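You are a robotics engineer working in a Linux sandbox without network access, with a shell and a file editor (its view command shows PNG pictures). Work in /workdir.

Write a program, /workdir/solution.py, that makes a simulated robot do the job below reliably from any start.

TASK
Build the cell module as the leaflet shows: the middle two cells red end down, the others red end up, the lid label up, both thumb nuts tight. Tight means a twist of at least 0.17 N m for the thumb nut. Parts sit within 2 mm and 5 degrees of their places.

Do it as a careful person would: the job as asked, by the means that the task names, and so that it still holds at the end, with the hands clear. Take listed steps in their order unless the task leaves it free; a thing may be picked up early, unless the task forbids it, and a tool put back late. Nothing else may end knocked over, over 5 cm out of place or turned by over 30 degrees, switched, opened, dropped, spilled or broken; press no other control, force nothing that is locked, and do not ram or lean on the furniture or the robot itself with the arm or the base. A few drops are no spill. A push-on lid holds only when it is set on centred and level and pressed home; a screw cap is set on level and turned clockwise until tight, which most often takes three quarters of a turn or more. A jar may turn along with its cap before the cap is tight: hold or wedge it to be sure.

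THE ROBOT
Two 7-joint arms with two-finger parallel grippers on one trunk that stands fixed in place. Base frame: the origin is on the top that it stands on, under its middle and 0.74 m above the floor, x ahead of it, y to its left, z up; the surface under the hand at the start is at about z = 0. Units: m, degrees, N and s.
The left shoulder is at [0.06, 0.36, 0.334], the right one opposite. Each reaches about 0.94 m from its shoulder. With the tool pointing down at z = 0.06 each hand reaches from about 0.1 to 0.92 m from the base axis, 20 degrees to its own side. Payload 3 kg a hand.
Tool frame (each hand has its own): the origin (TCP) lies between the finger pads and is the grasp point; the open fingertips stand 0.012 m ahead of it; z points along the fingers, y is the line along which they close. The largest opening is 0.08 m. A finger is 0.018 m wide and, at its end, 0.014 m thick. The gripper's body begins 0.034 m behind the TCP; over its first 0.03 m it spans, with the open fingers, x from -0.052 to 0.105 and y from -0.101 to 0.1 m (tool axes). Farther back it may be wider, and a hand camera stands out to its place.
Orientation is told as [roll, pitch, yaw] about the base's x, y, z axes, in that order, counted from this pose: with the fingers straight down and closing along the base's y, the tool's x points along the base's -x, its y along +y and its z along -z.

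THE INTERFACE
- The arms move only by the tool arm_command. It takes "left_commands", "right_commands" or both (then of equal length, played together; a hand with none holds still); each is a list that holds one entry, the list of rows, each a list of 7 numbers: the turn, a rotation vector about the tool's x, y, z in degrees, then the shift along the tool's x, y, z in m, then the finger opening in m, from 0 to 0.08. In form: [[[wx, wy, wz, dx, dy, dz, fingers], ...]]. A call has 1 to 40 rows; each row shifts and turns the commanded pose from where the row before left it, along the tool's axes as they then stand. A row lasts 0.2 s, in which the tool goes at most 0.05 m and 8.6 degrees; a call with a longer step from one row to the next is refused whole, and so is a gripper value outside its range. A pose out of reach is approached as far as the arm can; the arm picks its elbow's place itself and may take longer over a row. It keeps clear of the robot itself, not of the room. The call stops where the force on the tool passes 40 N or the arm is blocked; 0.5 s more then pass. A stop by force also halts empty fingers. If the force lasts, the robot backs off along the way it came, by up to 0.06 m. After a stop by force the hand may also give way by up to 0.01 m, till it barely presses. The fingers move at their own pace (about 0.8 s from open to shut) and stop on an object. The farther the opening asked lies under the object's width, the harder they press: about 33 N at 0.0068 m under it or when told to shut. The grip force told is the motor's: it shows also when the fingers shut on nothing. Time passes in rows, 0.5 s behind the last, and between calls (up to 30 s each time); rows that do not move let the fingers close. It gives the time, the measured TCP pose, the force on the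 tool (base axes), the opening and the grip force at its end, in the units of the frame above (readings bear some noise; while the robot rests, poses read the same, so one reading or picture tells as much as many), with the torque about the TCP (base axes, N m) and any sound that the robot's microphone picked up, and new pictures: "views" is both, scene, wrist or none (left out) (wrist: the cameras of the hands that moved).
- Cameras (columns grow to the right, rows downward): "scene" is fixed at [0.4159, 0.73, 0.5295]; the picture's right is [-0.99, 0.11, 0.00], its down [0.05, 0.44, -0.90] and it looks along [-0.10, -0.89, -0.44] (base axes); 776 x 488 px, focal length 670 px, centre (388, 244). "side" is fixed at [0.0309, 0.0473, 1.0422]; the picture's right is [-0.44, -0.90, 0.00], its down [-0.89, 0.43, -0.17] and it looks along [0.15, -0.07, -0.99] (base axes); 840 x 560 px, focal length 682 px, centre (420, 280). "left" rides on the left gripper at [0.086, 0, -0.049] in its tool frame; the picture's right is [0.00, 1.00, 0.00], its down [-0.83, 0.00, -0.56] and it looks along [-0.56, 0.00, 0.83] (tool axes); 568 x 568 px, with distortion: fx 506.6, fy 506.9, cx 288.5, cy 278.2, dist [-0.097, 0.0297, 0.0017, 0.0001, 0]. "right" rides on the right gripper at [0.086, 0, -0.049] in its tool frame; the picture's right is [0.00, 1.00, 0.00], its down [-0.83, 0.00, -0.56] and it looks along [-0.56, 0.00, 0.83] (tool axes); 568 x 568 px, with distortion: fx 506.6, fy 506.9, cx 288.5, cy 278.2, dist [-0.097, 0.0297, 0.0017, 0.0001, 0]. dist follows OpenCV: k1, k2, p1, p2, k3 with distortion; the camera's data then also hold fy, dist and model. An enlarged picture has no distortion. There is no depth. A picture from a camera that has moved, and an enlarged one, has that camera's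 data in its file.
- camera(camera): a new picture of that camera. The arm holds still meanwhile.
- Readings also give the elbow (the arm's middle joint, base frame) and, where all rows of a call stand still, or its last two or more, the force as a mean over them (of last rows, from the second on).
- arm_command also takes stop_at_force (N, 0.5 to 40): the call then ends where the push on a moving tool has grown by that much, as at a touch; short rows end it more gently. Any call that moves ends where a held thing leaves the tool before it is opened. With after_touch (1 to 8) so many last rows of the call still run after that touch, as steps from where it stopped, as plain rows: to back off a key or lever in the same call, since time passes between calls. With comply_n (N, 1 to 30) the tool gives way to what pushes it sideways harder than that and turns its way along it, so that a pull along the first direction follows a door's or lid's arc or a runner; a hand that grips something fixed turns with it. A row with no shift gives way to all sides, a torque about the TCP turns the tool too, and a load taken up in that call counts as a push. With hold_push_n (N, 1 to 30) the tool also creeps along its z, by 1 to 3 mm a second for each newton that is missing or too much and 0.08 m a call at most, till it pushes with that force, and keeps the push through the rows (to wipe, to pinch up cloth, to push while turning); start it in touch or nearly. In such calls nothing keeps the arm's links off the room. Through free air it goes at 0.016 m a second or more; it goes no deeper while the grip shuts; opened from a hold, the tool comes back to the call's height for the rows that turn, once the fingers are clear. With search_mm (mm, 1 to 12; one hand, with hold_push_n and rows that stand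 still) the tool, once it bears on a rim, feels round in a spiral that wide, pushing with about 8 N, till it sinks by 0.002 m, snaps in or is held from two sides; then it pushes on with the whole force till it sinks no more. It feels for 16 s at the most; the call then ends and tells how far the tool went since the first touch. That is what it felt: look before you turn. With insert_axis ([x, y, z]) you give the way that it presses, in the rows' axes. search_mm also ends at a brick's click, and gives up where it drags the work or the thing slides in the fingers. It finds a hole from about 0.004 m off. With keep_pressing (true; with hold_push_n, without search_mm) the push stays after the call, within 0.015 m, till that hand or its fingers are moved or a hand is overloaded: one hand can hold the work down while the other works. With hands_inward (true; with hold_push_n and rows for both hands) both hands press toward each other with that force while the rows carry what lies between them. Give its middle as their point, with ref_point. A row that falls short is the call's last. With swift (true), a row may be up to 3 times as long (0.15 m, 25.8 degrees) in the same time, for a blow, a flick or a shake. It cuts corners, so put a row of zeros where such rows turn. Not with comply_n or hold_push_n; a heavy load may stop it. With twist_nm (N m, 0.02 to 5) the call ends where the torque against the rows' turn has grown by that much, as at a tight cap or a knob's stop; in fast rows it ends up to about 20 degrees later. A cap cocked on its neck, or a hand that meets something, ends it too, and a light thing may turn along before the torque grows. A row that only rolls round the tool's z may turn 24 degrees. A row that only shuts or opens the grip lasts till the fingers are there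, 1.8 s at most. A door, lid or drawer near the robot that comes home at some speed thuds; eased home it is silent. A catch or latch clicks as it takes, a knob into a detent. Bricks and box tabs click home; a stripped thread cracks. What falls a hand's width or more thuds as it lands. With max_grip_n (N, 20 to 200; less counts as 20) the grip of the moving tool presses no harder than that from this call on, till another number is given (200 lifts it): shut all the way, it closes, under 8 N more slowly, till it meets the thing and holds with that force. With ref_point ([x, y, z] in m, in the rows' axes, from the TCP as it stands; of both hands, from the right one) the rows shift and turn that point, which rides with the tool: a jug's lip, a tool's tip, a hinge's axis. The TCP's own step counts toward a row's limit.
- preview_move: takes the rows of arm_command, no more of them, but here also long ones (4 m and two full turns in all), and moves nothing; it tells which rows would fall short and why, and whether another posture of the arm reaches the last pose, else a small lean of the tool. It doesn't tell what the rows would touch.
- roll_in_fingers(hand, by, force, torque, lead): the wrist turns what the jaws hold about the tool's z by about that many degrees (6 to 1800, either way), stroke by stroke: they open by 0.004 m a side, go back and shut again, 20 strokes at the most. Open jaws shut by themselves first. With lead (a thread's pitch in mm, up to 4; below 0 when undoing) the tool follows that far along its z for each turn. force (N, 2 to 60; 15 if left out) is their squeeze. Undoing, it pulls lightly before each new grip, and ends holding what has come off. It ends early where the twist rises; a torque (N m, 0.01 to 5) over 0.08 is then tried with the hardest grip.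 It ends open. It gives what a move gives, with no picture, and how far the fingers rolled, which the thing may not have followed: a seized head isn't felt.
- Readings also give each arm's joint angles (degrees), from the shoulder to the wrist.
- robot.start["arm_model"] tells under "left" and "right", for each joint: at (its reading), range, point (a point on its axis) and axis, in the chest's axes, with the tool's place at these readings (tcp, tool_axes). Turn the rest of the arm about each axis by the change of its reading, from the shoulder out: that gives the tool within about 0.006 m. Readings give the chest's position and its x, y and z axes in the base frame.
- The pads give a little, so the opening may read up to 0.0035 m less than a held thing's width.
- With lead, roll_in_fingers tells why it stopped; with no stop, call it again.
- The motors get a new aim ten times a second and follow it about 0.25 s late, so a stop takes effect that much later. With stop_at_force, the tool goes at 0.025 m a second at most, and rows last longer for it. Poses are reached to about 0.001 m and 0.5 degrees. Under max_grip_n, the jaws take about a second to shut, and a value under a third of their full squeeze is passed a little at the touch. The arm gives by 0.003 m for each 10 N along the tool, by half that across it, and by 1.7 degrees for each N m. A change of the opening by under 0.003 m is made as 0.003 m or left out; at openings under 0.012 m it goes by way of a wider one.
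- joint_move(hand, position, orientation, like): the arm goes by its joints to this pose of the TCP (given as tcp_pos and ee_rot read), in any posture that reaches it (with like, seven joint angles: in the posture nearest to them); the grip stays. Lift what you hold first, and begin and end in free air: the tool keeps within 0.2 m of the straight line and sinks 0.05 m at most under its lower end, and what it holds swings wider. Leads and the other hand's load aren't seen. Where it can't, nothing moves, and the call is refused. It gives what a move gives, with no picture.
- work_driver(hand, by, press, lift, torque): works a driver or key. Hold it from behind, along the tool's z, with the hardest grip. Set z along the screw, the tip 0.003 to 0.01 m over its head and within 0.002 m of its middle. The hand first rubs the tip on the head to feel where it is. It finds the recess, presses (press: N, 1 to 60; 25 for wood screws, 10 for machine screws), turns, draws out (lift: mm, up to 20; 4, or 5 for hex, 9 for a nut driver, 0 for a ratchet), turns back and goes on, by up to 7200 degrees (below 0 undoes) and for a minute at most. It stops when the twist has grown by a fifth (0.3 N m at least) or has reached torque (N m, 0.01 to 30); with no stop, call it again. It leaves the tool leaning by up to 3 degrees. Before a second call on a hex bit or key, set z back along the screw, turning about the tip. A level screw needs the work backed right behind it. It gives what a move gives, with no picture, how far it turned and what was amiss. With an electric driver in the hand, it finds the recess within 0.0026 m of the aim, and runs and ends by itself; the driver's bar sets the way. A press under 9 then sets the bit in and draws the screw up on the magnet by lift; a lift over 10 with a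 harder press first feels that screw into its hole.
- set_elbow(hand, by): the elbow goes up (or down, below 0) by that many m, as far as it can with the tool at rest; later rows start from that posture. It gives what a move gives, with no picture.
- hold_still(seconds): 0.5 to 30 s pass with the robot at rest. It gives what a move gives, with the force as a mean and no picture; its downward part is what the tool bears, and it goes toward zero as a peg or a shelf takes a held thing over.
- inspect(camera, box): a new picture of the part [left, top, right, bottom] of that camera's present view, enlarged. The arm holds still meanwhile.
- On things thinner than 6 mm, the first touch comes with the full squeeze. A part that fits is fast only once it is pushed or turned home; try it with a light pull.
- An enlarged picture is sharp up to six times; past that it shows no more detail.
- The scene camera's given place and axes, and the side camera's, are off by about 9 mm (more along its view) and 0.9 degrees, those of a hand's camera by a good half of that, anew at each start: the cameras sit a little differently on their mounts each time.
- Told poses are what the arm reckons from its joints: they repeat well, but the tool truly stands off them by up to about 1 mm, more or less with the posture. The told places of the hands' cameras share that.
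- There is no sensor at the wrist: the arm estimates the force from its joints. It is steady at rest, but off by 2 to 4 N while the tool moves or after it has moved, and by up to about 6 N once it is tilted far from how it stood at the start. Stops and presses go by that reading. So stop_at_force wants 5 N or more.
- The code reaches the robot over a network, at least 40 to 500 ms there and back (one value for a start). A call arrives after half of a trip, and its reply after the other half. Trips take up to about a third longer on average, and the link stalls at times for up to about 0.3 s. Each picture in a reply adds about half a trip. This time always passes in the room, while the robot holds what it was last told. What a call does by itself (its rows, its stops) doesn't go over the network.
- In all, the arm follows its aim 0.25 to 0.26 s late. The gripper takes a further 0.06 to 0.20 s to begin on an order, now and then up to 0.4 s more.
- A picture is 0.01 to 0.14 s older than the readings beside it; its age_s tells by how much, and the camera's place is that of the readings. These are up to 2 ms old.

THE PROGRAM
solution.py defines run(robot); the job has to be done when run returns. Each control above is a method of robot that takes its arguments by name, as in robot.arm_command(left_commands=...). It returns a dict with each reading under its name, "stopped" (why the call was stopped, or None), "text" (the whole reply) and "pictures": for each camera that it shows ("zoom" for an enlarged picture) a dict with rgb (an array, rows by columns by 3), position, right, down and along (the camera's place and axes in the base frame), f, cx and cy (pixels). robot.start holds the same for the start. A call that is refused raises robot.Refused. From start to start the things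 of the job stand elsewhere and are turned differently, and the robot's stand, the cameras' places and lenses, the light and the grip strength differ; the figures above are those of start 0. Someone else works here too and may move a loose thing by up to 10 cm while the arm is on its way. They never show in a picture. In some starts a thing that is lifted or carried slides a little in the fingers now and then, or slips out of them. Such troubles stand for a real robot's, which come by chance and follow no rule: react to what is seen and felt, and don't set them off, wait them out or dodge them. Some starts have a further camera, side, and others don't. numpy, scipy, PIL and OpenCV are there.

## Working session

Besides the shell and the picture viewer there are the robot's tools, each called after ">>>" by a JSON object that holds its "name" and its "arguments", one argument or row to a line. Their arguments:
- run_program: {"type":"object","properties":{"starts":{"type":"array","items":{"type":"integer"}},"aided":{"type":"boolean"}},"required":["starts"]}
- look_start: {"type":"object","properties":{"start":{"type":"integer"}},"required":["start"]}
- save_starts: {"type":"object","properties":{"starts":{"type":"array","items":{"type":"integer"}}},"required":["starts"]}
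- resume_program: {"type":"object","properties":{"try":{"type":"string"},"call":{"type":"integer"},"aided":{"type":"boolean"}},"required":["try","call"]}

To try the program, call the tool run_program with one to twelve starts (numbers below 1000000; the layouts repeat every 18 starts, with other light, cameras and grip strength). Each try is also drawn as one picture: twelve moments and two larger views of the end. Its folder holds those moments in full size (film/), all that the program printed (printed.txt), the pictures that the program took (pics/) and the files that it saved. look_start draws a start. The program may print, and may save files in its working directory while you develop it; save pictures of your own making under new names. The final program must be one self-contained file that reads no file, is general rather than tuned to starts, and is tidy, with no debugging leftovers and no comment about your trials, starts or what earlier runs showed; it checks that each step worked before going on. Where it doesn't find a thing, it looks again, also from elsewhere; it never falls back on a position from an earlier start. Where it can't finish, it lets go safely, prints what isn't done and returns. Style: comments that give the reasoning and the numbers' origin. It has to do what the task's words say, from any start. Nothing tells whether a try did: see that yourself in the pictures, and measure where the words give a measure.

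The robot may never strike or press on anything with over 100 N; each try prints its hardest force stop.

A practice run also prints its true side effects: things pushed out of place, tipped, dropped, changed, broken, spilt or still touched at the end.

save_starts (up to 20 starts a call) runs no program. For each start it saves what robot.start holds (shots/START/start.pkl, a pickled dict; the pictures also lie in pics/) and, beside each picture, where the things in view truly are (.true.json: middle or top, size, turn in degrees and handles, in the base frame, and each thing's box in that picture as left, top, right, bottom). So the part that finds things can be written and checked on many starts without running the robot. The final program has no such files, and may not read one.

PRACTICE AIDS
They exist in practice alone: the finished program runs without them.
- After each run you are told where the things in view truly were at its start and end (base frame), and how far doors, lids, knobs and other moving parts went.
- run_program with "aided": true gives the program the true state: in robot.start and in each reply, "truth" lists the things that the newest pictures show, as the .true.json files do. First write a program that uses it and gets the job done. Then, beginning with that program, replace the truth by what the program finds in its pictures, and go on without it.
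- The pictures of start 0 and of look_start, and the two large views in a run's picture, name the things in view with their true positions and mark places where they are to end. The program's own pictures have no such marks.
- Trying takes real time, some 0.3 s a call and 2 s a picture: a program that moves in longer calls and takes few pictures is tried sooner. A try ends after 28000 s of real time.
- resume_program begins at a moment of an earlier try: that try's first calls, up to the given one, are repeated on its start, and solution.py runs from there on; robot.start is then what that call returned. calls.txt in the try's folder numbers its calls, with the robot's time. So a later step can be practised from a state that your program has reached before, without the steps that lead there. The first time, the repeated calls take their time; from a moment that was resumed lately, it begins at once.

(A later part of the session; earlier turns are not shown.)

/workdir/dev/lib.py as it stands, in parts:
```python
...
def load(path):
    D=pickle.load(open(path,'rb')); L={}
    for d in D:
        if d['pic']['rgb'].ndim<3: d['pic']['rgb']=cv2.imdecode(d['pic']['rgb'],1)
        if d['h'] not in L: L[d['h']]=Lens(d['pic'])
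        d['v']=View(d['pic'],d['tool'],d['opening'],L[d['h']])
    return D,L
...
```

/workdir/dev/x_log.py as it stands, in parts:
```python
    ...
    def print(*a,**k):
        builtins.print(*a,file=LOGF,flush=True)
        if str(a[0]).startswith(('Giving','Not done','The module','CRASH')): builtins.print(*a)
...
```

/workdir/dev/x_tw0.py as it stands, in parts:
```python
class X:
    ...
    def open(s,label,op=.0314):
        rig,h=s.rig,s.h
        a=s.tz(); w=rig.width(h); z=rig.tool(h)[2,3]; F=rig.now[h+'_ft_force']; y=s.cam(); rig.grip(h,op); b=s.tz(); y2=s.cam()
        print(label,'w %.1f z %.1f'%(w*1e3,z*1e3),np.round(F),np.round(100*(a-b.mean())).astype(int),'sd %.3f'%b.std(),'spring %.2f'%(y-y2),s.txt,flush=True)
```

>>> {"name": "run_program", "arguments": {
  "starts": [100,101,102,103,104,105,106,107,108,109,110,111],
  "aided": false
}}

```text
start 100: the program ran to its end; ended at 1071 s after 548 calls; force stops 0; side effects: none; picture: runs/034_start100/film.png
truly, at the start (base frame, m): cell case middle [0.191, 0.069, 0.051], turned -26.0 degrees; battery cell middle [0.189, 0.398, 0.035], turned 66.0 degrees; battery cell middle [0.146, 0.238, 0.041], turned -108.0 degrees; battery cell middle [0.209, 0.27, 0.041], turned -108.0 degrees; battery cell middle [0.131, 0.19, 0.041], turned -108.0 degrees; battery cell middle [0.194, 0.223, 0.041], turned -108.0 degrees; battery cell middle [0.32, 0.202, 0.035], turned -162.0 degrees; contact plate middle [0.17, -0.088, 0.004], turned -9.0 degrees; module lid middle [0.337, -0.167, 0.006], turned 65.0 degrees; thumb nut middle [0.357, 0.152, 0.007], turned 129.0 degrees; thumb nut middle [0.373, -0.021, 0.007], turned 29.0 degrees; leaflet middle [0.55, 0.057, 0.133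], turned -95.0 degrees; cell block middle [0.17, 0.23, 0.012], turned -108.0 degrees
truly, at the end (base frame, m): cell case middle [0.19, 0.068, 0.051], turned -28.0 degrees; battery cell middle [0.206, 0.045, 0.039], turned -67.0 degrees; battery cell middle [0.161, 0.068, 0.039], turned -90.0 degrees; battery cell middle [0.184, 0.057, 0.039], turned -133.0 degrees; battery cell middle [0.196, 0.079, 0.039], turned -166.0 degrees; battery cell middle [0.173, 0.09, 0.039], turned -90.0 degrees; battery cell middle [0.217, 0.067, 0.039], turned 66.0 degrees; contact plate middle [0.189, 0.068, 0.078], turned -28.0 degrees; module lid middle [0.189, 0.067, 0.088], turned 152.0 degrees; thumb nut middle [0.233, 0.045, 0.1], turned 48.0 degrees; thumb nut middle [0.146, 0.09, 0.1], turned -159.0 degrees
nut 1: a move was stopped: stopped in row 7 (right hand): the held thing left the tool; the commanded pose is now the measured one; trying again
nut 2: the case or the nut has shifted; trying again
The module is built and both nuts are tight.

start 101: the program ran to its end; ended at 835 s after 507 calls; force stops 0; side effects: none; picture: runs/034_start101/film.png
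truly, at the start (base frame, m): cell case middle [0.174, -0.067, 0.051], turned 116.0 degrees; battery cell middle [0.253, 0.255, 0.035], turned 67.0 degrees; battery cell middle [0.332, 0.154, 0.041], turned -86.0 degrees; battery cell middle [0.378, 0.208, 0.041], turned -86.0 degrees; battery cell middle [0.335, 0.105, 0.041], turned -86.0 degrees; battery cell middle [0.382, 0.158, 0.041], turned -86.0 degrees; battery cell middle [0.438, 0.103, 0.035], turned -104.0 degrees; contact plate middle [0.151, -0.228, 0.004], turned -41.0 degrees; module lid middle [0.304, -0.202, 0.006], turned 73.0 degrees; thumb nut middle [0.317, -0.07, 0.007], turned 51.0 degrees; thumb nut middle [0.407, -0.168, 0.007], turned -100.0 degrees; leaflet middle [0.592, -0.008, 0.133], turned -97.0 degrees; cell block middle [0.357, 0.156, 0.012], turned -86.0 degrees
truly, at the end (base frame, m): cell case middle [0.2, -0.065, 0.051], turned 84.0 degrees; battery cell middle [0.185, -0.089, 0.039], turned 106.0 degrees; battery cell middle [0.215, -0.041, 0.039], turned -107.0 degrees; battery cell middle [0.213, -0.067, 0.039], turned -152.0 degrees; battery cell middle [0.187, -0.064, 0.039], turned -152.0 degrees; battery cell middle [0.19, -0.039, 0.039], turned -152.0 degrees; battery cell middle [0.21, -0.092, 0.039], turned -91.0 degrees; contact plate middle [0.2, -0.065, 0.078], turned -96.0 degrees; module lid middle [0.2, -0.066, 0.088], turned 83.0 degrees; thumb nut middle [0.205, -0.017, 0.1], turned 131.0 degrees; thumb nut middle [0.195, -0.114, 0.1], turned -162.0 degrees
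cell 6: a move was stopped: stopped in row 4 (left hand): the held thing left the tool; the commanded pose is now the measured one; trying again
The module is built and both nuts are tight.

start 102: the program ran to its end; ended at 996 s after 558 calls; force stops 0; side effects: none; picture: runs/034_start102/film.png
truly, at the start (base frame, m): cell case middle [0.1, 0.119, 0.051], turned 11.0 degrees; battery cell middle [0.119, 0.26, 0.035], turned 8.0 degrees; battery cell middle [0.243, 0.172, 0.041], turned -88.0 degrees; battery cell middle [0.291, 0.224, 0.041], turned -88.0 degrees; battery cell middle [0.245, 0.122, 0.041], turned -88.0 degrees; battery cell middle [0.293, 0.174, 0.041], turned -88.0 degrees; battery cell middle [0.401, 0.112, 0.035], turned -79.0 degrees; contact plate middle [0.183, -0.183, 0.004], turned -93.0 degrees; module lid middle [0.326, -0.216, 0.006], turned -103.0 degrees; thumb nut middle [0.268, 0.066, 0.007], turned 179.0 degrees; thumb nut middle [0.394, 0.023, 0.007], turned -71.0 degrees; leaflet middle [0.546, -0.013, 0.133], turned -86.0 degrees; cell block middle [0.268, 0.173, 0.012], turned -88.0 degrees
truly, at the end (base frame, m): cell case middle [0.261, -0.025, 0.051], turned -18.0 degrees; battery cell middle [0.289, -0.02, 0.039], turned 12.0 degrees; battery cell middle [0.234, -0.029, 0.039], turned -165.0 degrees; battery cell middle [0.265, -0.012, 0.039], turned -135.0 degrees; battery cell middle [0.258, -0.037, 0.039], turned -165.0 degrees; battery cell middle [0.241, -0.005, 0.039], turned 135.0 degrees; battery cell middle [0.282, -0.044, 0.039], turned -71.0 degrees; contact plate middle [0.261, -0.025, 0.078], turned -18.0 degrees; module lid middle [0.261, -0.025, 0.088], turned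 163.0 degrees; thumb nut middle [0.308, -0.039, 0.1], turned 81.0 degrees; thumb nut middle [0.215, -0.01, 0.1], turned -132.0 degrees
cell 5: a move was stopped: stopped in row 4 (right hand): the held thing left the tool; the commanded pose is now the measured one; trying again
The module is built and both nuts are tight.

start 103: the program ran to its end; ended at 905 s after 490 calls; force stops 0; side effects: none; picture: runs/034_start103/film.png
truly, at the start (base frame, m): cell case middle [0.222, -0.132, 0.051], turned -78.0 degrees; battery cell middle [0.116, 0.168, 0.035], turned -179.0 degrees; battery cell middle [0.304, 0.19, 0.041], turned -89.0 degrees; battery cell middle [0.353, 0.241, 0.041], turned -89.0 degrees; battery cell middle [0.305, 0.14, 0.041], turned -89.0 degrees; battery cell middle [0.354, 0.191, 0.041], turned -89.0 degrees; battery cell middle [0.429, 0.07, 0.035], turned 151.0 degrees; contact plate middle [0.186, 0.042, 0.004], turned -48.0 degrees; module lid middle [0.32, -0.068, 0.006], turned -100.0 degrees; thumb nut middle [0.4, -0.011, 0.007], turned -85.0 degrees; thumb nut middle [0.41, -0.139, 0.007], turned 59.0 degrees; leaflet middle [0.571, -0.086, 0.133], turned -93.0 degrees
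truly, at the end (base frame, m): cell case middle [0.226, -0.133, 0.051], turned -82.0 degrees; battery cell middle [0.241, -0.157, 0.039], turned -95.0 degrees; battery cell middle [0.235, -0.107, 0.039], turned 175.0 degrees; battery cell middle [0.213, -0.135, 0.039], turned -119.0 degrees; battery cell middle [0.238, -0.132, 0.039], turned -139.0 degrees; battery cell middle [0.21, -0.11, 0.039], turned -170.0 degrees; battery cell middle [0.217, -0.16, 0.039], turned 23.0 degrees; contact plate middle [0.225, -0.133, 0.078], turned -82.0 degrees; module lid middle [0.225, -0.133, 0.088], turned -82.0 degrees; thumb nut middle [0.233, -0.182, 0.1], turned -124.0 degrees; thumb nut middle [0.219, -0.085, 0.1], turned 31.0 degrees
cell 6: the cell is not where it was; trying again
nut 2: the nut is not in the fingers; trying again
The module is built and both nuts are tight.

start 104: the program ran to its end; ended at 810 s after 471 calls; force stops 0; side effects: none; picture: runs/034_start104/film.png
truly, at the start (base frame, m): cell case middle [0.221, -0.041, 0.051], turned -25.0 degrees; battery cell middle [0.118, 0.224, 0.035], turned 122.0 degrees; battery cell middle [0.307, 0.155, 0.041], turned -87.0 degrees; battery cell middle [0.355, 0.207, 0.041], turned -87.0 degrees; battery cell middle [0.309, 0.105, 0.041], turned -87.0 degrees; battery cell middle [0.357, 0.157, 0.041], turned -87.0 degrees; battery cell middle [0.415, 0.053, 0.035], turned -81.0 degrees; contact plate middle [0.196, -0.209, 0.004], turned 103.0 degrees; module lid middle [0.406, -0.232, 0.006], turned -54.0 degrees; thumb nut middle [0.396, -0.035, 0.007], turned 147.0 degrees; thumb nut middle [0.424, -0.104, 0.007], turned -7.0 degrees; leaflet middle [0.582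, 0.107, 0.133], turned -87.0 degrees; cell block middle [0.332, 0.156, 0.012], turned -87.0 degrees
truly, at the end (base frame, m): cell case middle [0.225, -0.041, 0.051], turned -33.0 degrees; battery cell middle [0.253, -0.045, 0.039], turned 164.0 degrees; battery cell middle [0.239, -0.066, 0.039], turned -151.0 degrees; battery cell middle [0.219, -0.051, 0.039], turned -115.0 degrees; battery cell middle [0.232, -0.031, 0.039], turned -90.0 degrees; battery cell middle [0.197, -0.038, 0.039], turned -166.0 degrees; battery cell middle [0.211, -0.017, 0.039], turned -115.0 degrees; contact plate middle [0.224, -0.041, 0.078], turned 147.0 degrees; module lid middle [0.226, -0.042, 0.088], turned -33.0 degrees; thumb nut middle [0.184, -0.014, 0.1], turned -85.0 degrees; thumb nut middle [0.266, -0.068, 0.1], turned -17.0 degrees
The module is built and both nuts are tight.

start 105: the program ran to its end; ended at 1201 s after 672 calls; force stops 0; side effects: none; picture: runs/034_start105/film.png
truly, at the start (base frame, m): cell case middle [0.121, 0.099, 0.051], turned 83.0 degrees; battery cell middle [0.26, 0.306, 0.01], turned -166.0 degrees; battery cell middle [0.262, 0.18, 0.041], turned -91.0 degrees; battery cell middle [0.313, 0.229, 0.041], turned -91.0 degrees; battery cell middle [0.261, 0.13, 0.041], turned -91.0 degrees; battery cell middle [0.312, 0.179, 0.041], turned -91.0 degrees; battery cell middle [0.402, 0.049, 0.035], turned 111.0 degrees; contact plate middle [0.262, -0.034, 0.004], turned -80.0 degrees; module lid middle [0.26, -0.19, 0.006], turned -121.0 degrees; thumb nut middle [0.319, 0.071, 0.007], turned 78.0 degrees; thumb nut middle [0.347, -0.103, 0.007], turned -49.0 degrees; leaflet middle [0.542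, 0.061, 0.133], turned -89.0 degrees; cell block middle [0.287, 0.18, 0.012], turned -91.0 degrees
truly, at the end (base frame, m): cell case middle [0.123, 0.093, 0.051], turned 70.0 degrees; battery cell middle [0.126, 0.064, 0.039], turned -107.0 degrees; battery cell middle [0.143, 0.112, 0.039], turned -142.0 degrees; battery cell middle [0.111, 0.097, 0.039], turned -96.0 degrees; battery cell middle [0.135, 0.088, 0.039], turned -67.0 degrees; battery cell middle [0.12, 0.121, 0.039], turned -21.0 degrees; battery cell middle [0.103, 0.073, 0.039], turned 150.0 degrees; contact plate middle [0.122, 0.093, 0.078], turned -110.0 degrees; module lid middle [0.122, 0.092, 0.088], turned 70.0 degrees; thumb nut middle [0.14, 0.139, 0.1], turned 160.0 degrees; thumb nut middle [0.106, 0.047, 0.1], turned -152.0 degrees
The module is built and both nuts are tight.

start 106: the program ran to its end; ended at 1039 s after 596 calls; force stops 0; side effects: none; picture: runs/034_start106/film.png
truly, at the start (base frame, m): cell case middle [0.127, 0.056, 0.051], turned 80.0 degrees; battery cell middle [0.389, 0.294, 0.035], turned -13.0 degrees; battery cell middle [0.31, 0.162, 0.041], turned -90.0 degrees; battery cell middle [0.361, 0.212, 0.041], turned -90.0 degrees; battery cell middle [0.31, 0.112, 0.041], turned -90.0 degrees; battery cell middle [0.36, 0.162, 0.041], turned -90.0 degrees; battery cell middle [0.448, -0.03, 0.035], turned -118.0 degrees; contact plate middle [0.148, -0.089, 0.004], turned 137.0 degrees; module lid middle [0.37, -0.178, 0.006], turned -14.0 degrees; thumb nut middle [0.35, -0.071, 0.007], turned -6.0 degrees; thumb nut middle [0.362, 0.029, 0.007], turned -78.0 degrees; leaflet middle [0.591, -0.017, 0.133],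 turned -91.0 degrees; cell block middle [0.335, 0.162, 0.012], turned -90.0 degrees
truly, at the end (base frame, m): cell case middle [0.127, 0.057, 0.051], turned 78.0 degrees; battery cell middle [0.144, 0.078, 0.039], turned -160.0 degrees; battery cell middle [0.109, 0.035, 0.039], turned -72.0 degrees; battery cell middle [0.114, 0.059, 0.039], turned -161.0 degrees; battery cell middle [0.139, 0.054, 0.039], turned -72.0 degrees; battery cell middle [0.134, 0.029, 0.039], turned -43.0 degrees; battery cell middle [0.12, 0.084, 0.039], turned 23.0 degrees; contact plate middle [0.127, 0.057, 0.078], turned -102.0 degrees; module lid middle [0.127, 0.057, 0.088], turned 78.0 degrees; thumb nut middle [0.117, 0.009, 0.1], turned -17.0 degrees; thumb nut middle [0.137, 0.105, 0.1], turned -101.0 degrees
cell 5: a move was stopped: stopped (right hand): the held thing left the tool; the commanded pose is now the measured one; trying again
cell 5: the part is not in its seat; trying again
cell 6: a move was stopped: stopped in row 4 (right hand): the held thing left the tool; the commanded pose is now the measured one; trying again
the plate: a move was stopped: stopped (left hand): the held thing left the tool; the commanded pose is now the measured one; trying again
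nut 1: a move was stopped: stopped in row 7 (right hand): the held thing left the tool; the commanded pose is now the measured one; trying again
nut 2: a move was stopped: stopped (right hand): the held thing left the tool; the commanded pose is now the measured one; trying again
nut 2: the case or the nut has shifted; trying again
nut 2: the nut met something above the table; trying again
nut 2: the nut met something above the table; trying again
nut 2: a move was stopped: stopped in row 5 (right hand): the held thing left the tool; the commanded pose is now the measured one; trying again
The module is built and both nuts are tight.

start 107: the program ran to its end; ended at 1042 s after 565 calls; force stops 0; side effects: none; picture: runs/034_start107/film.png
truly, at the start (base frame, m): cell case middle [0.336, -0.642, 0.051], turned -104.0 degrees; battery cell middle [0.116, -0.155, 0.035], turned 87.0 degrees; battery cell middle [0.28, -0.251, 0.041], turned -85.0 degrees; battery cell middle [0.325, -0.197, 0.041], turned -85.0 degrees; battery cell middle [0.284, -0.3, 0.041], turned -85.0 degrees; battery cell middle [0.329, -0.246, 0.041], turned -85.0 degrees; battery cell middle [0.3, -0.368, 0.035], turned 51.0 degrees; contact plate middle [0.174, -0.452, 0.004], turned 111.0 degrees; module lid middle [0.096, -0.634, 0.006], turned 96.0 degrees; thumb nut middle [0.299, -0.424, 0.007], turned -159.0 degrees; thumb nut middle [0.302, -0.506, 0.007], turned -94.0 degrees; leaflet middle [0.524, -0.526, 0.133], turned -94.0 degrees; cell block middle [0.304, -0.248, 0.012], turned -85.0 degrees
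truly, at the end (base frame, m): cell case middle [0.337, -0.633, 0.051], turned -115.0 degrees; battery cell middle [0.336, -0.605, 0.039], turned 16.0 degrees; battery cell middle [0.359, -0.616, 0.039], turned 129.0 degrees; battery cell middle [0.326, -0.628, 0.039], turned 116.0 degrees; battery cell middle [0.348, -0.639, 0.039], turned -172.0 degrees; battery cell middle [0.315, -0.65, 0.039], turned -127.0 degrees; battery cell middle [0.337, -0.661, 0.039], turned -63.0 degrees; contact plate middle [0.337, -0.634, 0.078], turned 65.0 degrees; module lid middle [0.337, -0.633, 0.088], turned 65.0 degrees; thumb nut middle [0.358, -0.589, 0.1], turned -66.0 degrees; thumb nut middle [0.316, -0.678, 0.1], turned -90.0 degrees
the plate: a move was stopped: stopped in row 7 (right hand): the held thing left the tool; the commanded pose is now the measured one; trying again
The module is built and both nuts are tight.

start 108: the program ran to its end; ended at 1013 s after 548 calls; force stops 0; side effects: none; picture: runs/034_start108/film.png
truly, at the start (base frame, m): cell case middle [0.132, -0.04, 0.051], turned 8.0 degrees; battery cell middle [0.066, 0.198, 0.035], turned 142.0 degrees; battery cell middle [0.205, 0.134, 0.041], turned -79.0 degrees; battery cell middle [0.245, 0.192, 0.041], turned -79.0 degrees; battery cell middle [0.215, 0.085, 0.041], turned -79.0 degrees; battery cell middle [0.255, 0.143, 0.041], turned -79.0 degrees; battery cell middle [0.256, -0.024, 0.035], turned 134.0 degrees; contact plate middle [0.136, -0.18, 0.004], turned -8.0 degrees; module lid middle [0.259, -0.279, 0.006], turned -173.0 degrees; thumb nut middle [0.301, -0.192, 0.007], turned -126.0 degrees; thumb nut middle [0.328, -0.05, 0.007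], turned -87.0 degrees; leaflet middle [0.546, -0.005, 0.133], turned -99.0 degrees
truly, at the end (base frame, m): cell case middle [0.165, -0.047, 0.051], turned 16.0 degrees; battery cell middle [0.138, -0.042, 0.039], turned 114.0 degrees; battery cell middle [0.185, -0.029, 0.039], turned 178.0 degrees; battery cell middle [0.168, -0.06, 0.039], turned -123.0 degrees; battery cell middle [0.161, -0.035, 0.039], turned -108.0 degrees; battery cell middle [0.193, -0.053, 0.039], turned -124.0 degrees; battery cell middle [0.144, -0.067, 0.039], turned 29.0 degrees; contact plate middle [0.165, -0.048, 0.078], turned 16.0 degrees; module lid middle [0.165, -0.048, 0.088], turned -164.0 degrees; thumb nut middle [0.212, -0.034, 0.1], turned -78.0 degrees; thumb nut middle [0.118, -0.061, 0.1], turned 42.0 degrees
the plate: a move was stopped: stopped in row 5 (left hand): the held thing left the tool; the commanded pose is now the measured one; trying again
The module is built and both nuts are tight.

start 109: the program ran to its end; ended at 953 s after 510 calls; force stops 1, the hardest at 40 N; side effects: none; picture: runs/034_start109/film.png
truly, at the start (base frame, m): cell case middle [0.233, 0.02, 0.051], turned 60.0 degrees; battery cell middle [0.179, 0.402, 0.035], turned 109.0 degrees; battery cell middle [0.149, 0.227, 0.041], turned -91.0 degrees; battery cell middle [0.201, 0.276, 0.041], turned -91.0 degrees; battery cell middle [0.148, 0.177, 0.041], turned -91.0 degrees; battery cell middle [0.199, 0.226, 0.041], turned -91.0 degrees; battery cell middle [0.318, 0.165, 0.035], turned 133.0 degrees; contact plate middle [0.127, -0.189, 0.004], turned 92.0 degrees; module lid middle [0.266, -0.123, 0.006], turned -72.0 degrees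; thumb nut middle [0.357, 0.102, 0.007], turned 99.0 degrees; thumb nut middle [0.391, 0.018, 0.007], turned 173.0 degrees; leaflet middle [0.558, 0.022, 0.133], turned -95.0 degrees
truly, at the end (base frame, m): cell case middle [0.234, 0.021, 0.051], turned 59.0 degrees; battery cell middle [0.236, 0.049, 0.039], turned -102.0 degrees; battery cell middle [0.21, 0.006, 0.039], turned 12.0 degrees; battery cell middle [0.223, 0.028, 0.039], turned -48.0 degrees; battery cell middle [0.245, 0.014, 0.039], turned -111.0 degrees; battery cell middle [0.258, 0.036, 0.039], turned -32.0 degrees; battery cell middle [0.232, -0.007, 0.039], turned -168.0 degrees; contact plate middle [0.234, 0.022, 0.078], turned 59.0 degrees; module lid middle [0.235, 0.021, 0.088], turned 59.0 degrees; thumb nut middle [0.208, -0.021, 0.1], turned -111.0 degrees; thumb nut middle [0.259, 0.063, 0.1], turned -42.0 degrees
cell 2: no free way was found; trying again
the plate: the fingers met something on the way to the plate; trying again
the plate: the plate is not where it was; trying again
the lid: a move was stopped: stopped in row 4 (left hand): the held thing left the tool; the commanded pose is now the measured one; trying again
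The module is built and both nuts are tight.

start 110: the program ran to its end; ended at 933 s after 609 calls; force stops 0; side effects: none; picture: runs/034_start110/film.png
truly, at the start (base frame, m): cell case middle [0.141, 0.173, 0.051], turned 55.0 degrees; battery cell middle [0.409, 0.198, 0.035], turned -104.0 degrees; battery cell middle [0.268, 0.124, 0.041], turned -86.0 degrees; battery cell middle [0.314, 0.177, 0.041], turned -86.0 degrees; battery cell middle [0.271, 0.074, 0.041], turned -86.0 degrees; battery cell middle [0.318, 0.128, 0.041], turned -86.0 degrees; battery cell middle [0.4, 0.151, 0.035], turned 102.0 degrees; contact plate middle [0.271, -0.112, 0.004], turned 123.0 degrees; module lid middle [0.327, -0.264, 0.006], turned 162.0 degrees; thumb nut middle [0.363, -0.041, 0.007], turned 61.0 degrees; thumb nut middle [0.369, -0.142, 0.007], turned -118.0 degrees; leaflet middle [0.588, -0.049, 0.133], turned -101.0 degrees; cell block middle [0.293, 0.126, 0.012], turned -86.0 degrees
truly, at the end (base frame, m): cell case middle [0.14, 0.118, 0.051], turned 27.0 degrees; battery cell middle [0.156, 0.141, 0.039], turned -93.0 degrees; battery cell middle [0.123, 0.096, 0.039], turned -74.0 degrees; battery cell middle [0.134, 0.13, 0.039], turned 172.0 degrees; battery cell middle [0.145, 0.107, 0.039], turned -95.0 degrees; battery cell middle [0.112, 0.118, 0.039], turned -75.0 degrees; battery cell middle [0.168, 0.119, 0.039], turned 9.0 degrees; contact plate middle [0.14, 0.118, 0.078], turned -153.0 degrees; module lid middle [0.14, 0.118, 0.088], turned -153.0 degrees; thumb nut middle [0.096, 0.096, 0.1], turned 87.0 degrees; thumb nut middle [0.183, 0.141, 0.1], turned -139.0 degrees
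cell 2: a move was stopped: stopped in row 4 (right hand): the held thing left the tool; the commanded pose is now the measured one; trying again
the plate: a move was stopped: stopped in row 5 (right hand): the held thing left the tool; the commanded pose is now the measured one; trying again
The module is built and both nuts are tight.

start 111: the program ran to its end; ended at 947 s after 498 calls; force stops 0; side effects: none; picture: runs/034_start111/film.png
truly, at the start (base frame, m): cell case middle [0.285, -0.055, 0.051], turned -91.0 degrees; battery cell middle [0.101, 0.123, 0.035], turned 79.0 degrees; battery cell middle [0.308, 0.225, 0.041], turned -97.0 degrees; battery cell middle [0.364, 0.269, 0.041], turned -97.0 degrees; battery cell middle [0.302, 0.176, 0.041], turned -97.0 degrees; battery cell middle [0.358, 0.219, 0.041], turned -97.0 degrees; battery cell middle [0.437, 0.116, 0.035], turned 167.0 degrees; contact plate middle [0.21, -0.252, 0.004], turned 65.0 degrees; module lid middle [0.358, -0.243, 0.006], turned 76.0 degrees; thumb nut middle [0.279, 0.093, 0.007], turned -135.0 degrees; thumb nut middle [0.429, 0.012, 0.007], turned 61.0 degrees; leaflet middle [0.59, -0.085, 0.133], turned -89.0 degrees; cell block middle [0.333, 0.222, 0.012], turned -97.0 degrees
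truly, at the end (base frame, m): cell case middle [0.287, -0.054, 0.051], turned -95.0 degrees; battery cell middle [0.297, -0.08, 0.039], turned 14.0 degrees; battery cell middle [0.276, -0.028, 0.039], turned 139.0 degrees; battery cell middle [0.299, -0.055, 0.039], turned -147.0 degrees; battery cell middle [0.275, -0.053, 0.039], turned -117.0 degrees; battery cell middle [0.301, -0.03, 0.039], turned 153.0 degrees; battery cell middle [0.272, -0.078, 0.039], turned 102.0 degrees; contact plate middle [0.286, -0.055, 0.078], turned 85.0 degrees; module lid middle [0.287, -0.054, 0.088], turned 85.0 degrees; thumb nut middle [0.291, -0.005, 0.1], turned -100.0 degrees; thumb nut middle [0.283, -0.103, 0.1], turned 16.0 degrees
nut 1: the case is not where it was; trying again
The module is built and both nuts are tight.
```

```bash
cd /workdir; ls runs/034_start109 runs/034_start109/film; ls runs/034_start109/pics | wc -l; ls runs/034_start109/pics | head -5; grep -n -i "force\|stopp" runs/034_start109/calls.txt | grep -v "stop_at_force\|max_grip" | cut -c1-250 | head -10; sed -n 300,304p runs/034_start109/calls.txt | cut -c1-300
```

```text
runs/034_start109:
calls.txt
film
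film.png
pics
printed.txt
solution.py

runs/034_start109/film:
00_0s.png
01_23s.png
02_57s.png
03_90s.png
04_159s.png
05_212s.png
06_309s.png
07_385s.png
08_535s.png
09_662s.png
10_864s.png
11_953s.png
136
000_left.json
000_left.png
000_right.json
000_right.png
000_scene.json
300 621.7 s joint_move
301 622.9 s hold_still
302 623.1 s camera
303 627.5 s arm_command
304 627.7 s preview_move
```

View /workdir/runs/034_start109/film.png

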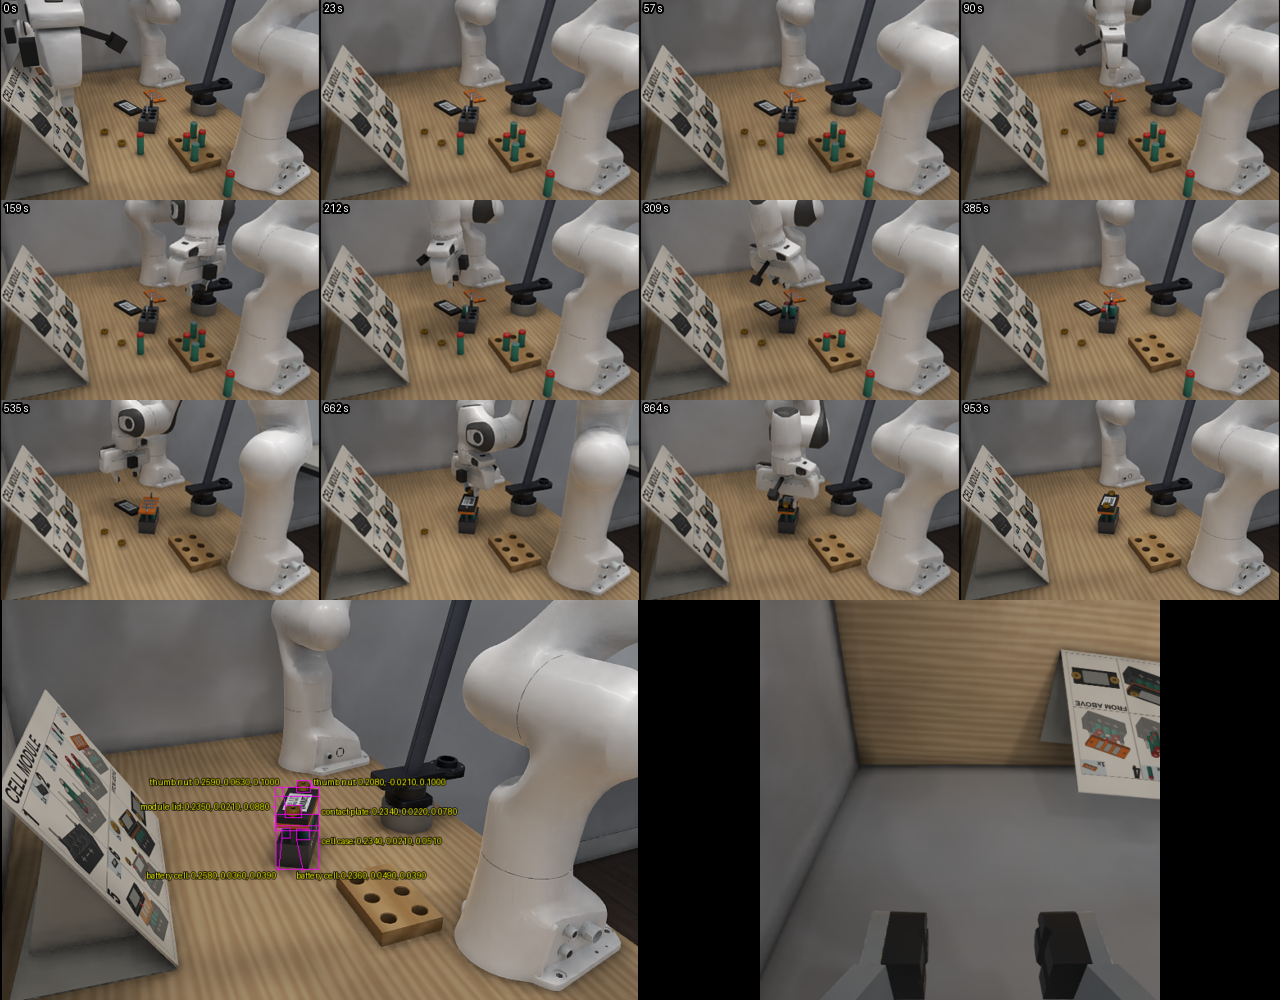

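```bash
cd /workdir; cat dev/lib.py | head -80; python3 - <<'E'
import json,glob
for f in sorted(glob.glob('runs/034_start109/pics/*.json'))[30:52]:
    d=json.load(open(f)); print(f.split('/')[-1], [round(x,3) for x in d['position']], [round(x,2) for x in d['along']], [k for k in d if k not in('position','along','right','down','f','cx','cy','fy','dist','model')])
E
grep -n camera runs/034_start109/calls.txt | sed -n 28,50p | tr '\n' ';'
```

```text
import glob
exec(compile(''.join(open(f).read() for f in sorted(glob.glob('/workdir/src/p*.py'))),'ALL','exec'))
import pickle,json,sys,time
np.set_printoptions(precision=3,suppress=True,linewidth=200)
def start(k): return pickle.load(open(f'/workdir/shots/{k}/start.pkl','rb'))
def truth(k):
    out={}
    for f in glob.glob(f'/workdir/shots/{k}/pics/*.true.json'):
        d=json.load(open(f)); d=d if isinstance(d,list) else d.get('things',d.get('truth'))
        for t in d: out[(t['name'],tuple(t['centre']))]=t
    return list(out.values())
def load(path):
    D=pickle.load(open(path,'rb')); L={}
    for d in D:
        if d['pic']['rgb'].ndim<3: d['pic']['rgb']=cv2.imdecode(d['pic']['rgb'],1)
        if d['h'] not in L: L[d['h']]=Lens(d['pic'])
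        d['v']=View(d['pic'],d['tool'],d['opening'],L[d['h']])
    return D,L
KINDS={'cell case':CASE,'battery cell':CELL,'thumb nut':NUT,'contact plate':PLATE,'module lid':LID,'cell block':BLOCK}
def true_thing(t):
    k=KINDS[t['name']]; c=np.array(t['centre'],float); R=turn(2,t['yaw']*DEG)
    if k is CELL: return Thing(k,pose(c,R@turn(0,t['tilt']*DEG)))
    c[2]=t['foot_top_z'][0]
    return Thing(k,pose(c,R))
def true_things(T): return [true_thing(t) for t in T if t['name'] in KINDS]
def mont(ims,cols=5,s=1.0,name='/workdir/v/m.png'):
    ims=[cv2.resize(np.ascontiguousarray(i),None,fx=s,fy=s,interpolation=cv2.INTER_AREA) for i in ims]
    while len(ims)%cols: ims.append(ims[0]*0)
    cv2.imwrite(name,np.vstack([np.hstack(ims[i:i+cols]) for i in range(0,len(ims),cols)])[:,:,::-1])
def draw(v,things,im=None,s=1,col=(255,255,0)):
    im=cv2.resize((255*(v.rgb/255.)**.7).astype(np.uint8),None,fx=s,fy=s) if im is None else im
    for t in things:
        own,_=t.outline(v.eye); P=apply(t.frame,own); w=P-v.eye
        ok=np.minimum(t.cast(v.eye,unit(w))[0]+.0025,v.depth(unit(w),[o for o in things if o is not t])+.001)>np.linalg.norm(w,axis=1)
        for u in v.project(P[ok]): cv2.circle(im,tuple(np.round((u+.5)*s-.5).astype(int)),1 if s>1 else 0,col,-1)
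    return im
PAL=np.array([(200,170,120),(150,90,160),(0,170,0),(255,0,0),(255,130,0),(255,255,0),(0,0,0),(220,220,255),(0,0,255)],np.uint8)
def balanced(path):
    D,L=load(path)
    for h in L: L[h].balance([d['v'] for d in D if d['h']==h and d['tag']=='pan'])
    return D,L
PAL=np.array([(200,170,120),(0,170,0),(255,0,0),(255,130,0),(255,255,0),(90,90,120),(0,0,255)],np.uint8)
def nm(t): return t.kind.name+('' if t.kind is not CELL else 'U' if t.frame[2,2]>.9 else 'D' if t.frame[2,2]<-.9 else 'L')
def nearest(t,TT):
    c=[o for o in TT if nm(o)==nm(t)]
    o=min(c,key=lambda o:np.linalg.norm(o.place-t.place),default=None)
    return (o,np.linalg.norm(o.place-t.place)) if o else (None,9)
BYNAME={k.name:k for k in (CASE,CELL,NUT,BLOCK,PLATE,LID)}
def assembled(nb):
    k=CASE
    for s in leaflet_seats():
        if len(k.bodies)>=nb: break
        k=k.carrying(s.kind,s.frame)
    return k
def replay(run):
    D,L=balanced(f'/workdir/runs/{run}/data.pkl')
    for h in L: L[h].fix=D[-1]['fix'][h]
    for d in D:
        d['v'].aim(); d['T']=[Thing(assembled(d['nb']) if n=='case' else BYNAME[n],f,e,t) for n,f,e,t in d['things']]
        d['L']=d['load'] and Thing(BYNAME[d['load'][0]],d['load'][1])
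    return D,L
def bright(v): return (255*(v.rgb/255.)**.7).astype(np.uint8)
def crop(im,c,r,s=1):
    c=np.clip(np.round(c).astype(int),r,np.array(im.shape[1::-1])//s-r); return im[(c[1]-r)*s:(c[1]+r)*s,(c[0]-r)*s:(c[0]+r)*s]
162_right.json [0.343, 0.057, 0.184] [-0.65, -0.38, -0.66] ['age_s']
167_right.json [0.23, 0.182, 0.222] [-0.6, 0.35, -0.72] ['age_s']
176_right.json [0.233, 0.095, 0.221] [-0.18, -0.67, -0.72] ['age_s']
183_right.json [0.274, 0.118, 0.184] [-0.38, -0.66, -0.65] ['age_s']
188_right.json [0.284, 0.227, 0.236] [-0.56, -0.01, -0.83] ['age_s']
197_right.json [0.299, 0.111, 0.236] [-0.28, -0.49, -0.83] ['age_s']
204_right.json [0.347, 0.127, 0.185] [-0.53, -0.54, -0.66] ['age_s']
210_left.json [0.178, 0.402, 0.287] [-0.42, -0.12, -0.9] ['age_s']
220_left.json [0.236, 0.047, 0.287] [0.42, -0.11, -0.9] ['age_s']
228_left.json [0.345, -0.015, 0.184] [-0.66, 0.38, -0.65] ['age_s']
236_left.json [0.127, -0.102, 0.188] [0.01, -0.56, -0.83] ['age_s']
244_left.json [0.126, -0.088, 0.188] [0.01, -0.56, -0.83] ['age_s']
250_left.json [0.167, -0.125, 0.188] [-0.0, -0.56, -0.83] ['age_s']
255_left.json [0.168, -0.125, 0.063] [-0.0, -0.56, -0.83] ['age_s']
260_left.json [0.292, 0.121, 0.188] [-0.28, -0.49, -0.83] ['age_s']
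266_left.json [0.292, 0.12, 0.192] [-0.28, -0.49, -0.83] ['age_s']
274_right.json [0.298, 0.134, 0.193] [-0.38, -0.65, -0.66] ['age_s']
281_left.json [0.294, -0.204, 0.188] [-0.18, 0.53, -0.83] ['age_s']
286_left.json [0.294, -0.205, 0.063] [-0.17, 0.53, -0.83] ['age_s']
292_left.json [0.294, -0.205, 0.186] [-0.18, 0.53, -0.83] ['age_s']
297_left.json [0.293, -0.204, 0.189] [-0.18, 0.53, -0.83] ['age_s']
302_left.json [0.293, -0.204, 0.064] [-0.18, 0.53, -0.83] ['age_s']
137:137 313.4 s camera;145:145 330.0 s camera;152:152 342.4 s camera;156:156 348.4 s camera;164:164 363.8 s camera;171:171 375.5 s camera;176:176 389.1 s camera;185:185 406.5 s camera;193:193 422.1 s camera;200:200 436.0 s camera;208:208 449.5 s camera;213:213 456.3 s camera;218:218 467.0 s camera;223:223 474.4 s camera;228:228 482.0 s camera;236:236 499.7 s camera;242:242 514.2 s camera;247:247 525.2 s camera;253:253 533.1 s camera;257:257 537.6 s camera;262:262 548.4 s camera;267:267 558.0 s camera;275:275 571.0 s camera;
```

```bash
cd /workdir; cat > dev/pm.py <<'E'
import sys,glob,cv2,numpy as np
# pm.py RUN lo hi [cols] [scale]: a montage of a run's own pictures
run,lo,hi=sys.argv[1],int(sys.argv[2]),int(sys.argv[3]); cols=int(sys.argv[4]) if len(sys.argv)>4 else 4; s=float(sys.argv[5]) if len(sys.argv)>5 else .6
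ims=[]
for f in sorted(glob.glob(f'/workdir/runs/{run}/pics/*.png')):
    n=int(f.split('/')[-1].split('_')[0])
    if lo<=n<=hi and ('left' in f or 'right' in f):
        im=cv2.imread(f); im=(255*(im/255.)**.7).astype(np.uint8); im=cv2.resize(im,(int(568*s),)*2,interpolation=cv2.INTER_AREA)
        cv2.putText(im,f.split('/')[-1][:-4],(4,14),0,.5,(0,255,255),1); ims.append(im)
while len(ims)%cols: ims.append(ims[0]*0)
cv2.imwrite('/workdir/v/m.png',np.vstack([np.hstack(ims[i:i+cols]) for i in range(0,len(ims),cols)]))
E
rm -f v/m.png; python3 dev/pm.py 034_start109 228 302 4 .6; sed -n 205,226p runs/034_start109/calls.txt | tr '\n' ';'
```

```text
205 447.1 s arm_command;206 448.1 s joint_move;207 449.2 s hold_still;208 449.5 s camera;209 452.4 s hold_still;210 453.5 s arm_command;211 454.8 s joint_move;212 456.0 s hold_still;213 456.3 s camera;214 457.5 s arm_command;215 463.7 s arm_command;216 465.5 s arm_command;217 466.7 s hold_still;218 467.0 s camera;219 469.9 s arm_command;220 471.5 s joint_move;221 473.0 s joint_move;222 474.2 s hold_still;223 474.4 s camera;224 476.8 s arm_command;225 479.4 s arm_command;226 480.5 s arm_command;
```

View /workdir/v/m.png

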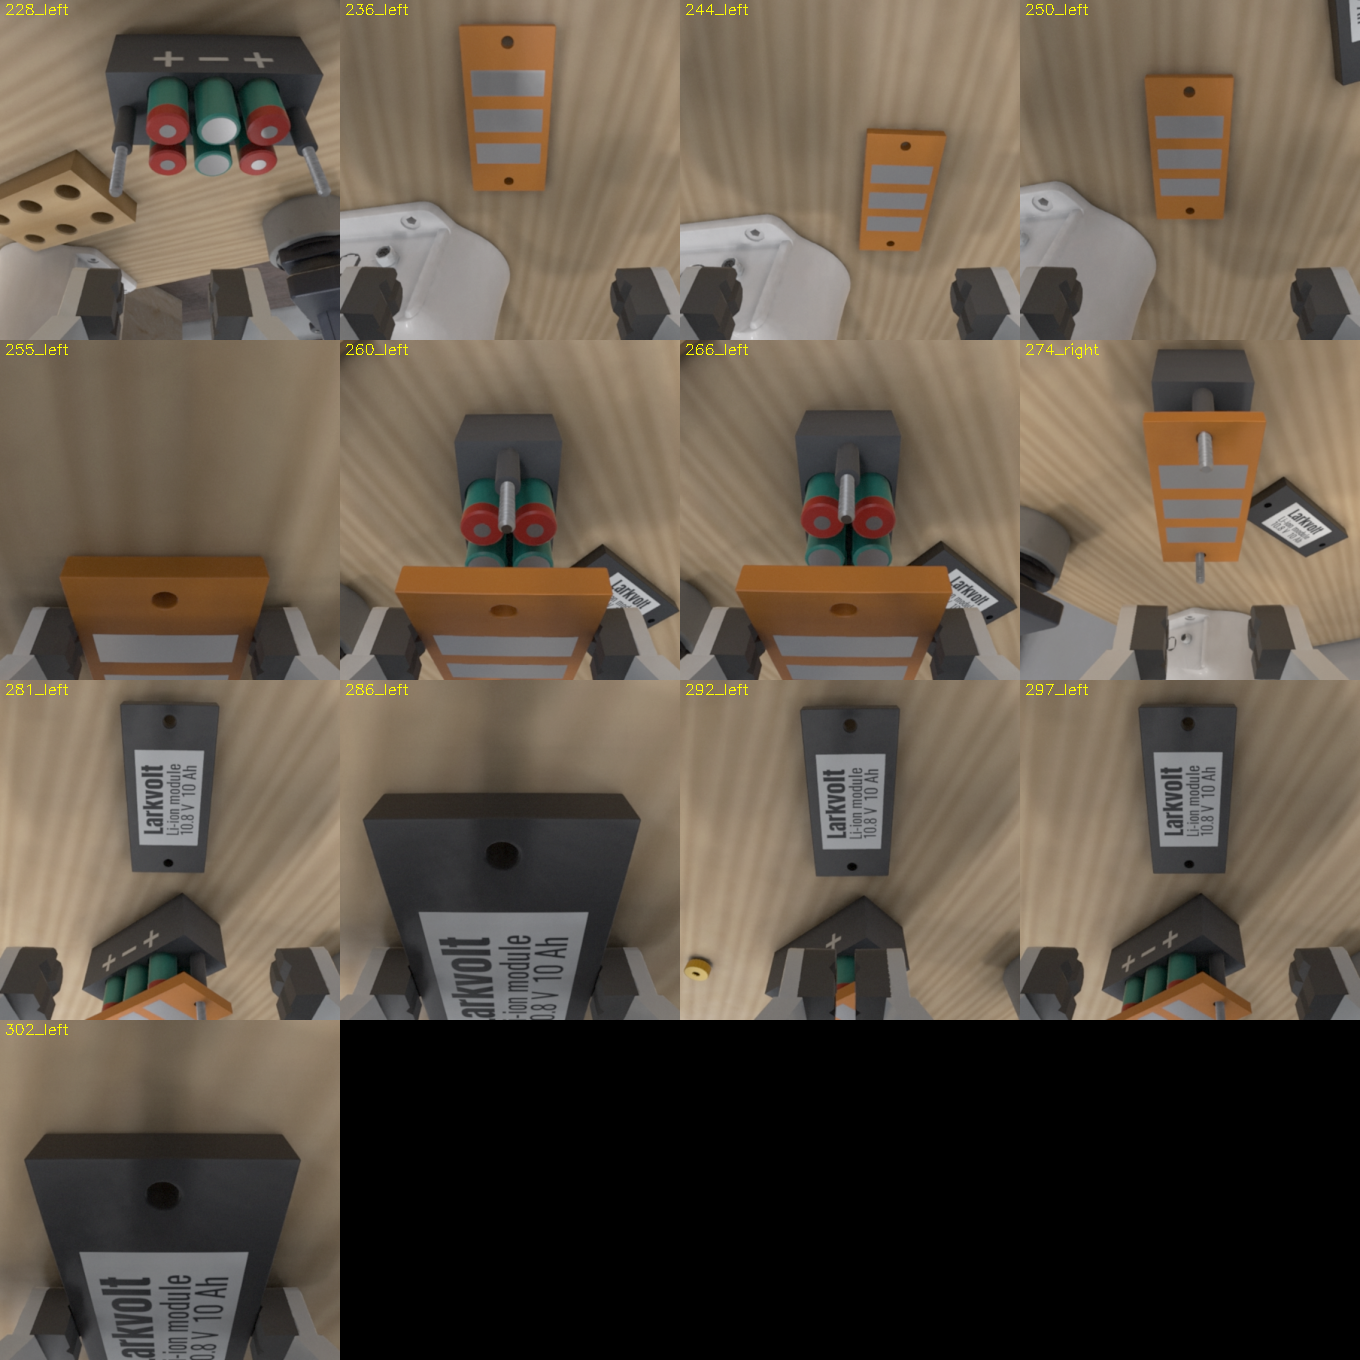

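```bash
cd /workdir; cat > dev/verify.py <<'E'
import sys,glob,cv2,numpy as np
# for each try of a batch: the last view of the six cells from the side, and the last close view of the module
out=[]
for d in sorted(glob.glob(f'/workdir/runs/{sys.argv[1]}_*')):
    fs=[f for f in sorted(glob.glob(d+'/pics/*.png'),key=lambda f:int(f.split('/')[-1].split('_')[0])) if ('left' in f or 'right' in f)]
    best=None
    for f in fs:
        im=cv2.imread(f); h=cv2.cvtColor(cv2.GaussianBlur(im,(5,5),0),cv2.COLOR_BGR2HSV)
        red=(((h[...,0]<5)|(h[...,0]>172))&(h[...,1]>140)&(h[...,2]>40)).astype(np.uint8)
        n,l,st,c=cv2.connectedComponentsWithStats(red)
        big=st[1:,4]>700
        if big.sum()>=2:
            cc=c[1:][big]; spread=np.ptp(cc,axis=0).max()
            sc=st[1:,4][big].sum() if spread<330 and cc[:,1].max()<440 else 0
            if sc and (best is None or sc>best[0]): best=(sc,f,cc.mean(0))
    for f,c in ((best[1],best[2]),(fs[-1],None)):
        im=(255*(cv2.imread(f)/255.)**.7).astype(np.uint8)
        if c is not None:
            x,y=np.clip(c.astype(int),190,568-190); im=im[y-190:y+190,x-190:x+190]
        im=cv2.resize(im,(236,236),interpolation=cv2.INTER_AREA); cv2.putText(im,d.split('start')[1]+' '+f.split('/')[-1][:-4],(4,14),0,.5,(0,255,255),1); out.append(im)
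while len(out)%6: out.append(out[0]*0)
cv2.imwrite('/workdir/v/m.png',np.vstack([np.hstack(out[i:i+6]) for i in range(0,len(out),6)]))
E
rm -f v/m.png; python3 dev/verify.py 034
```

```text
(no output)
```

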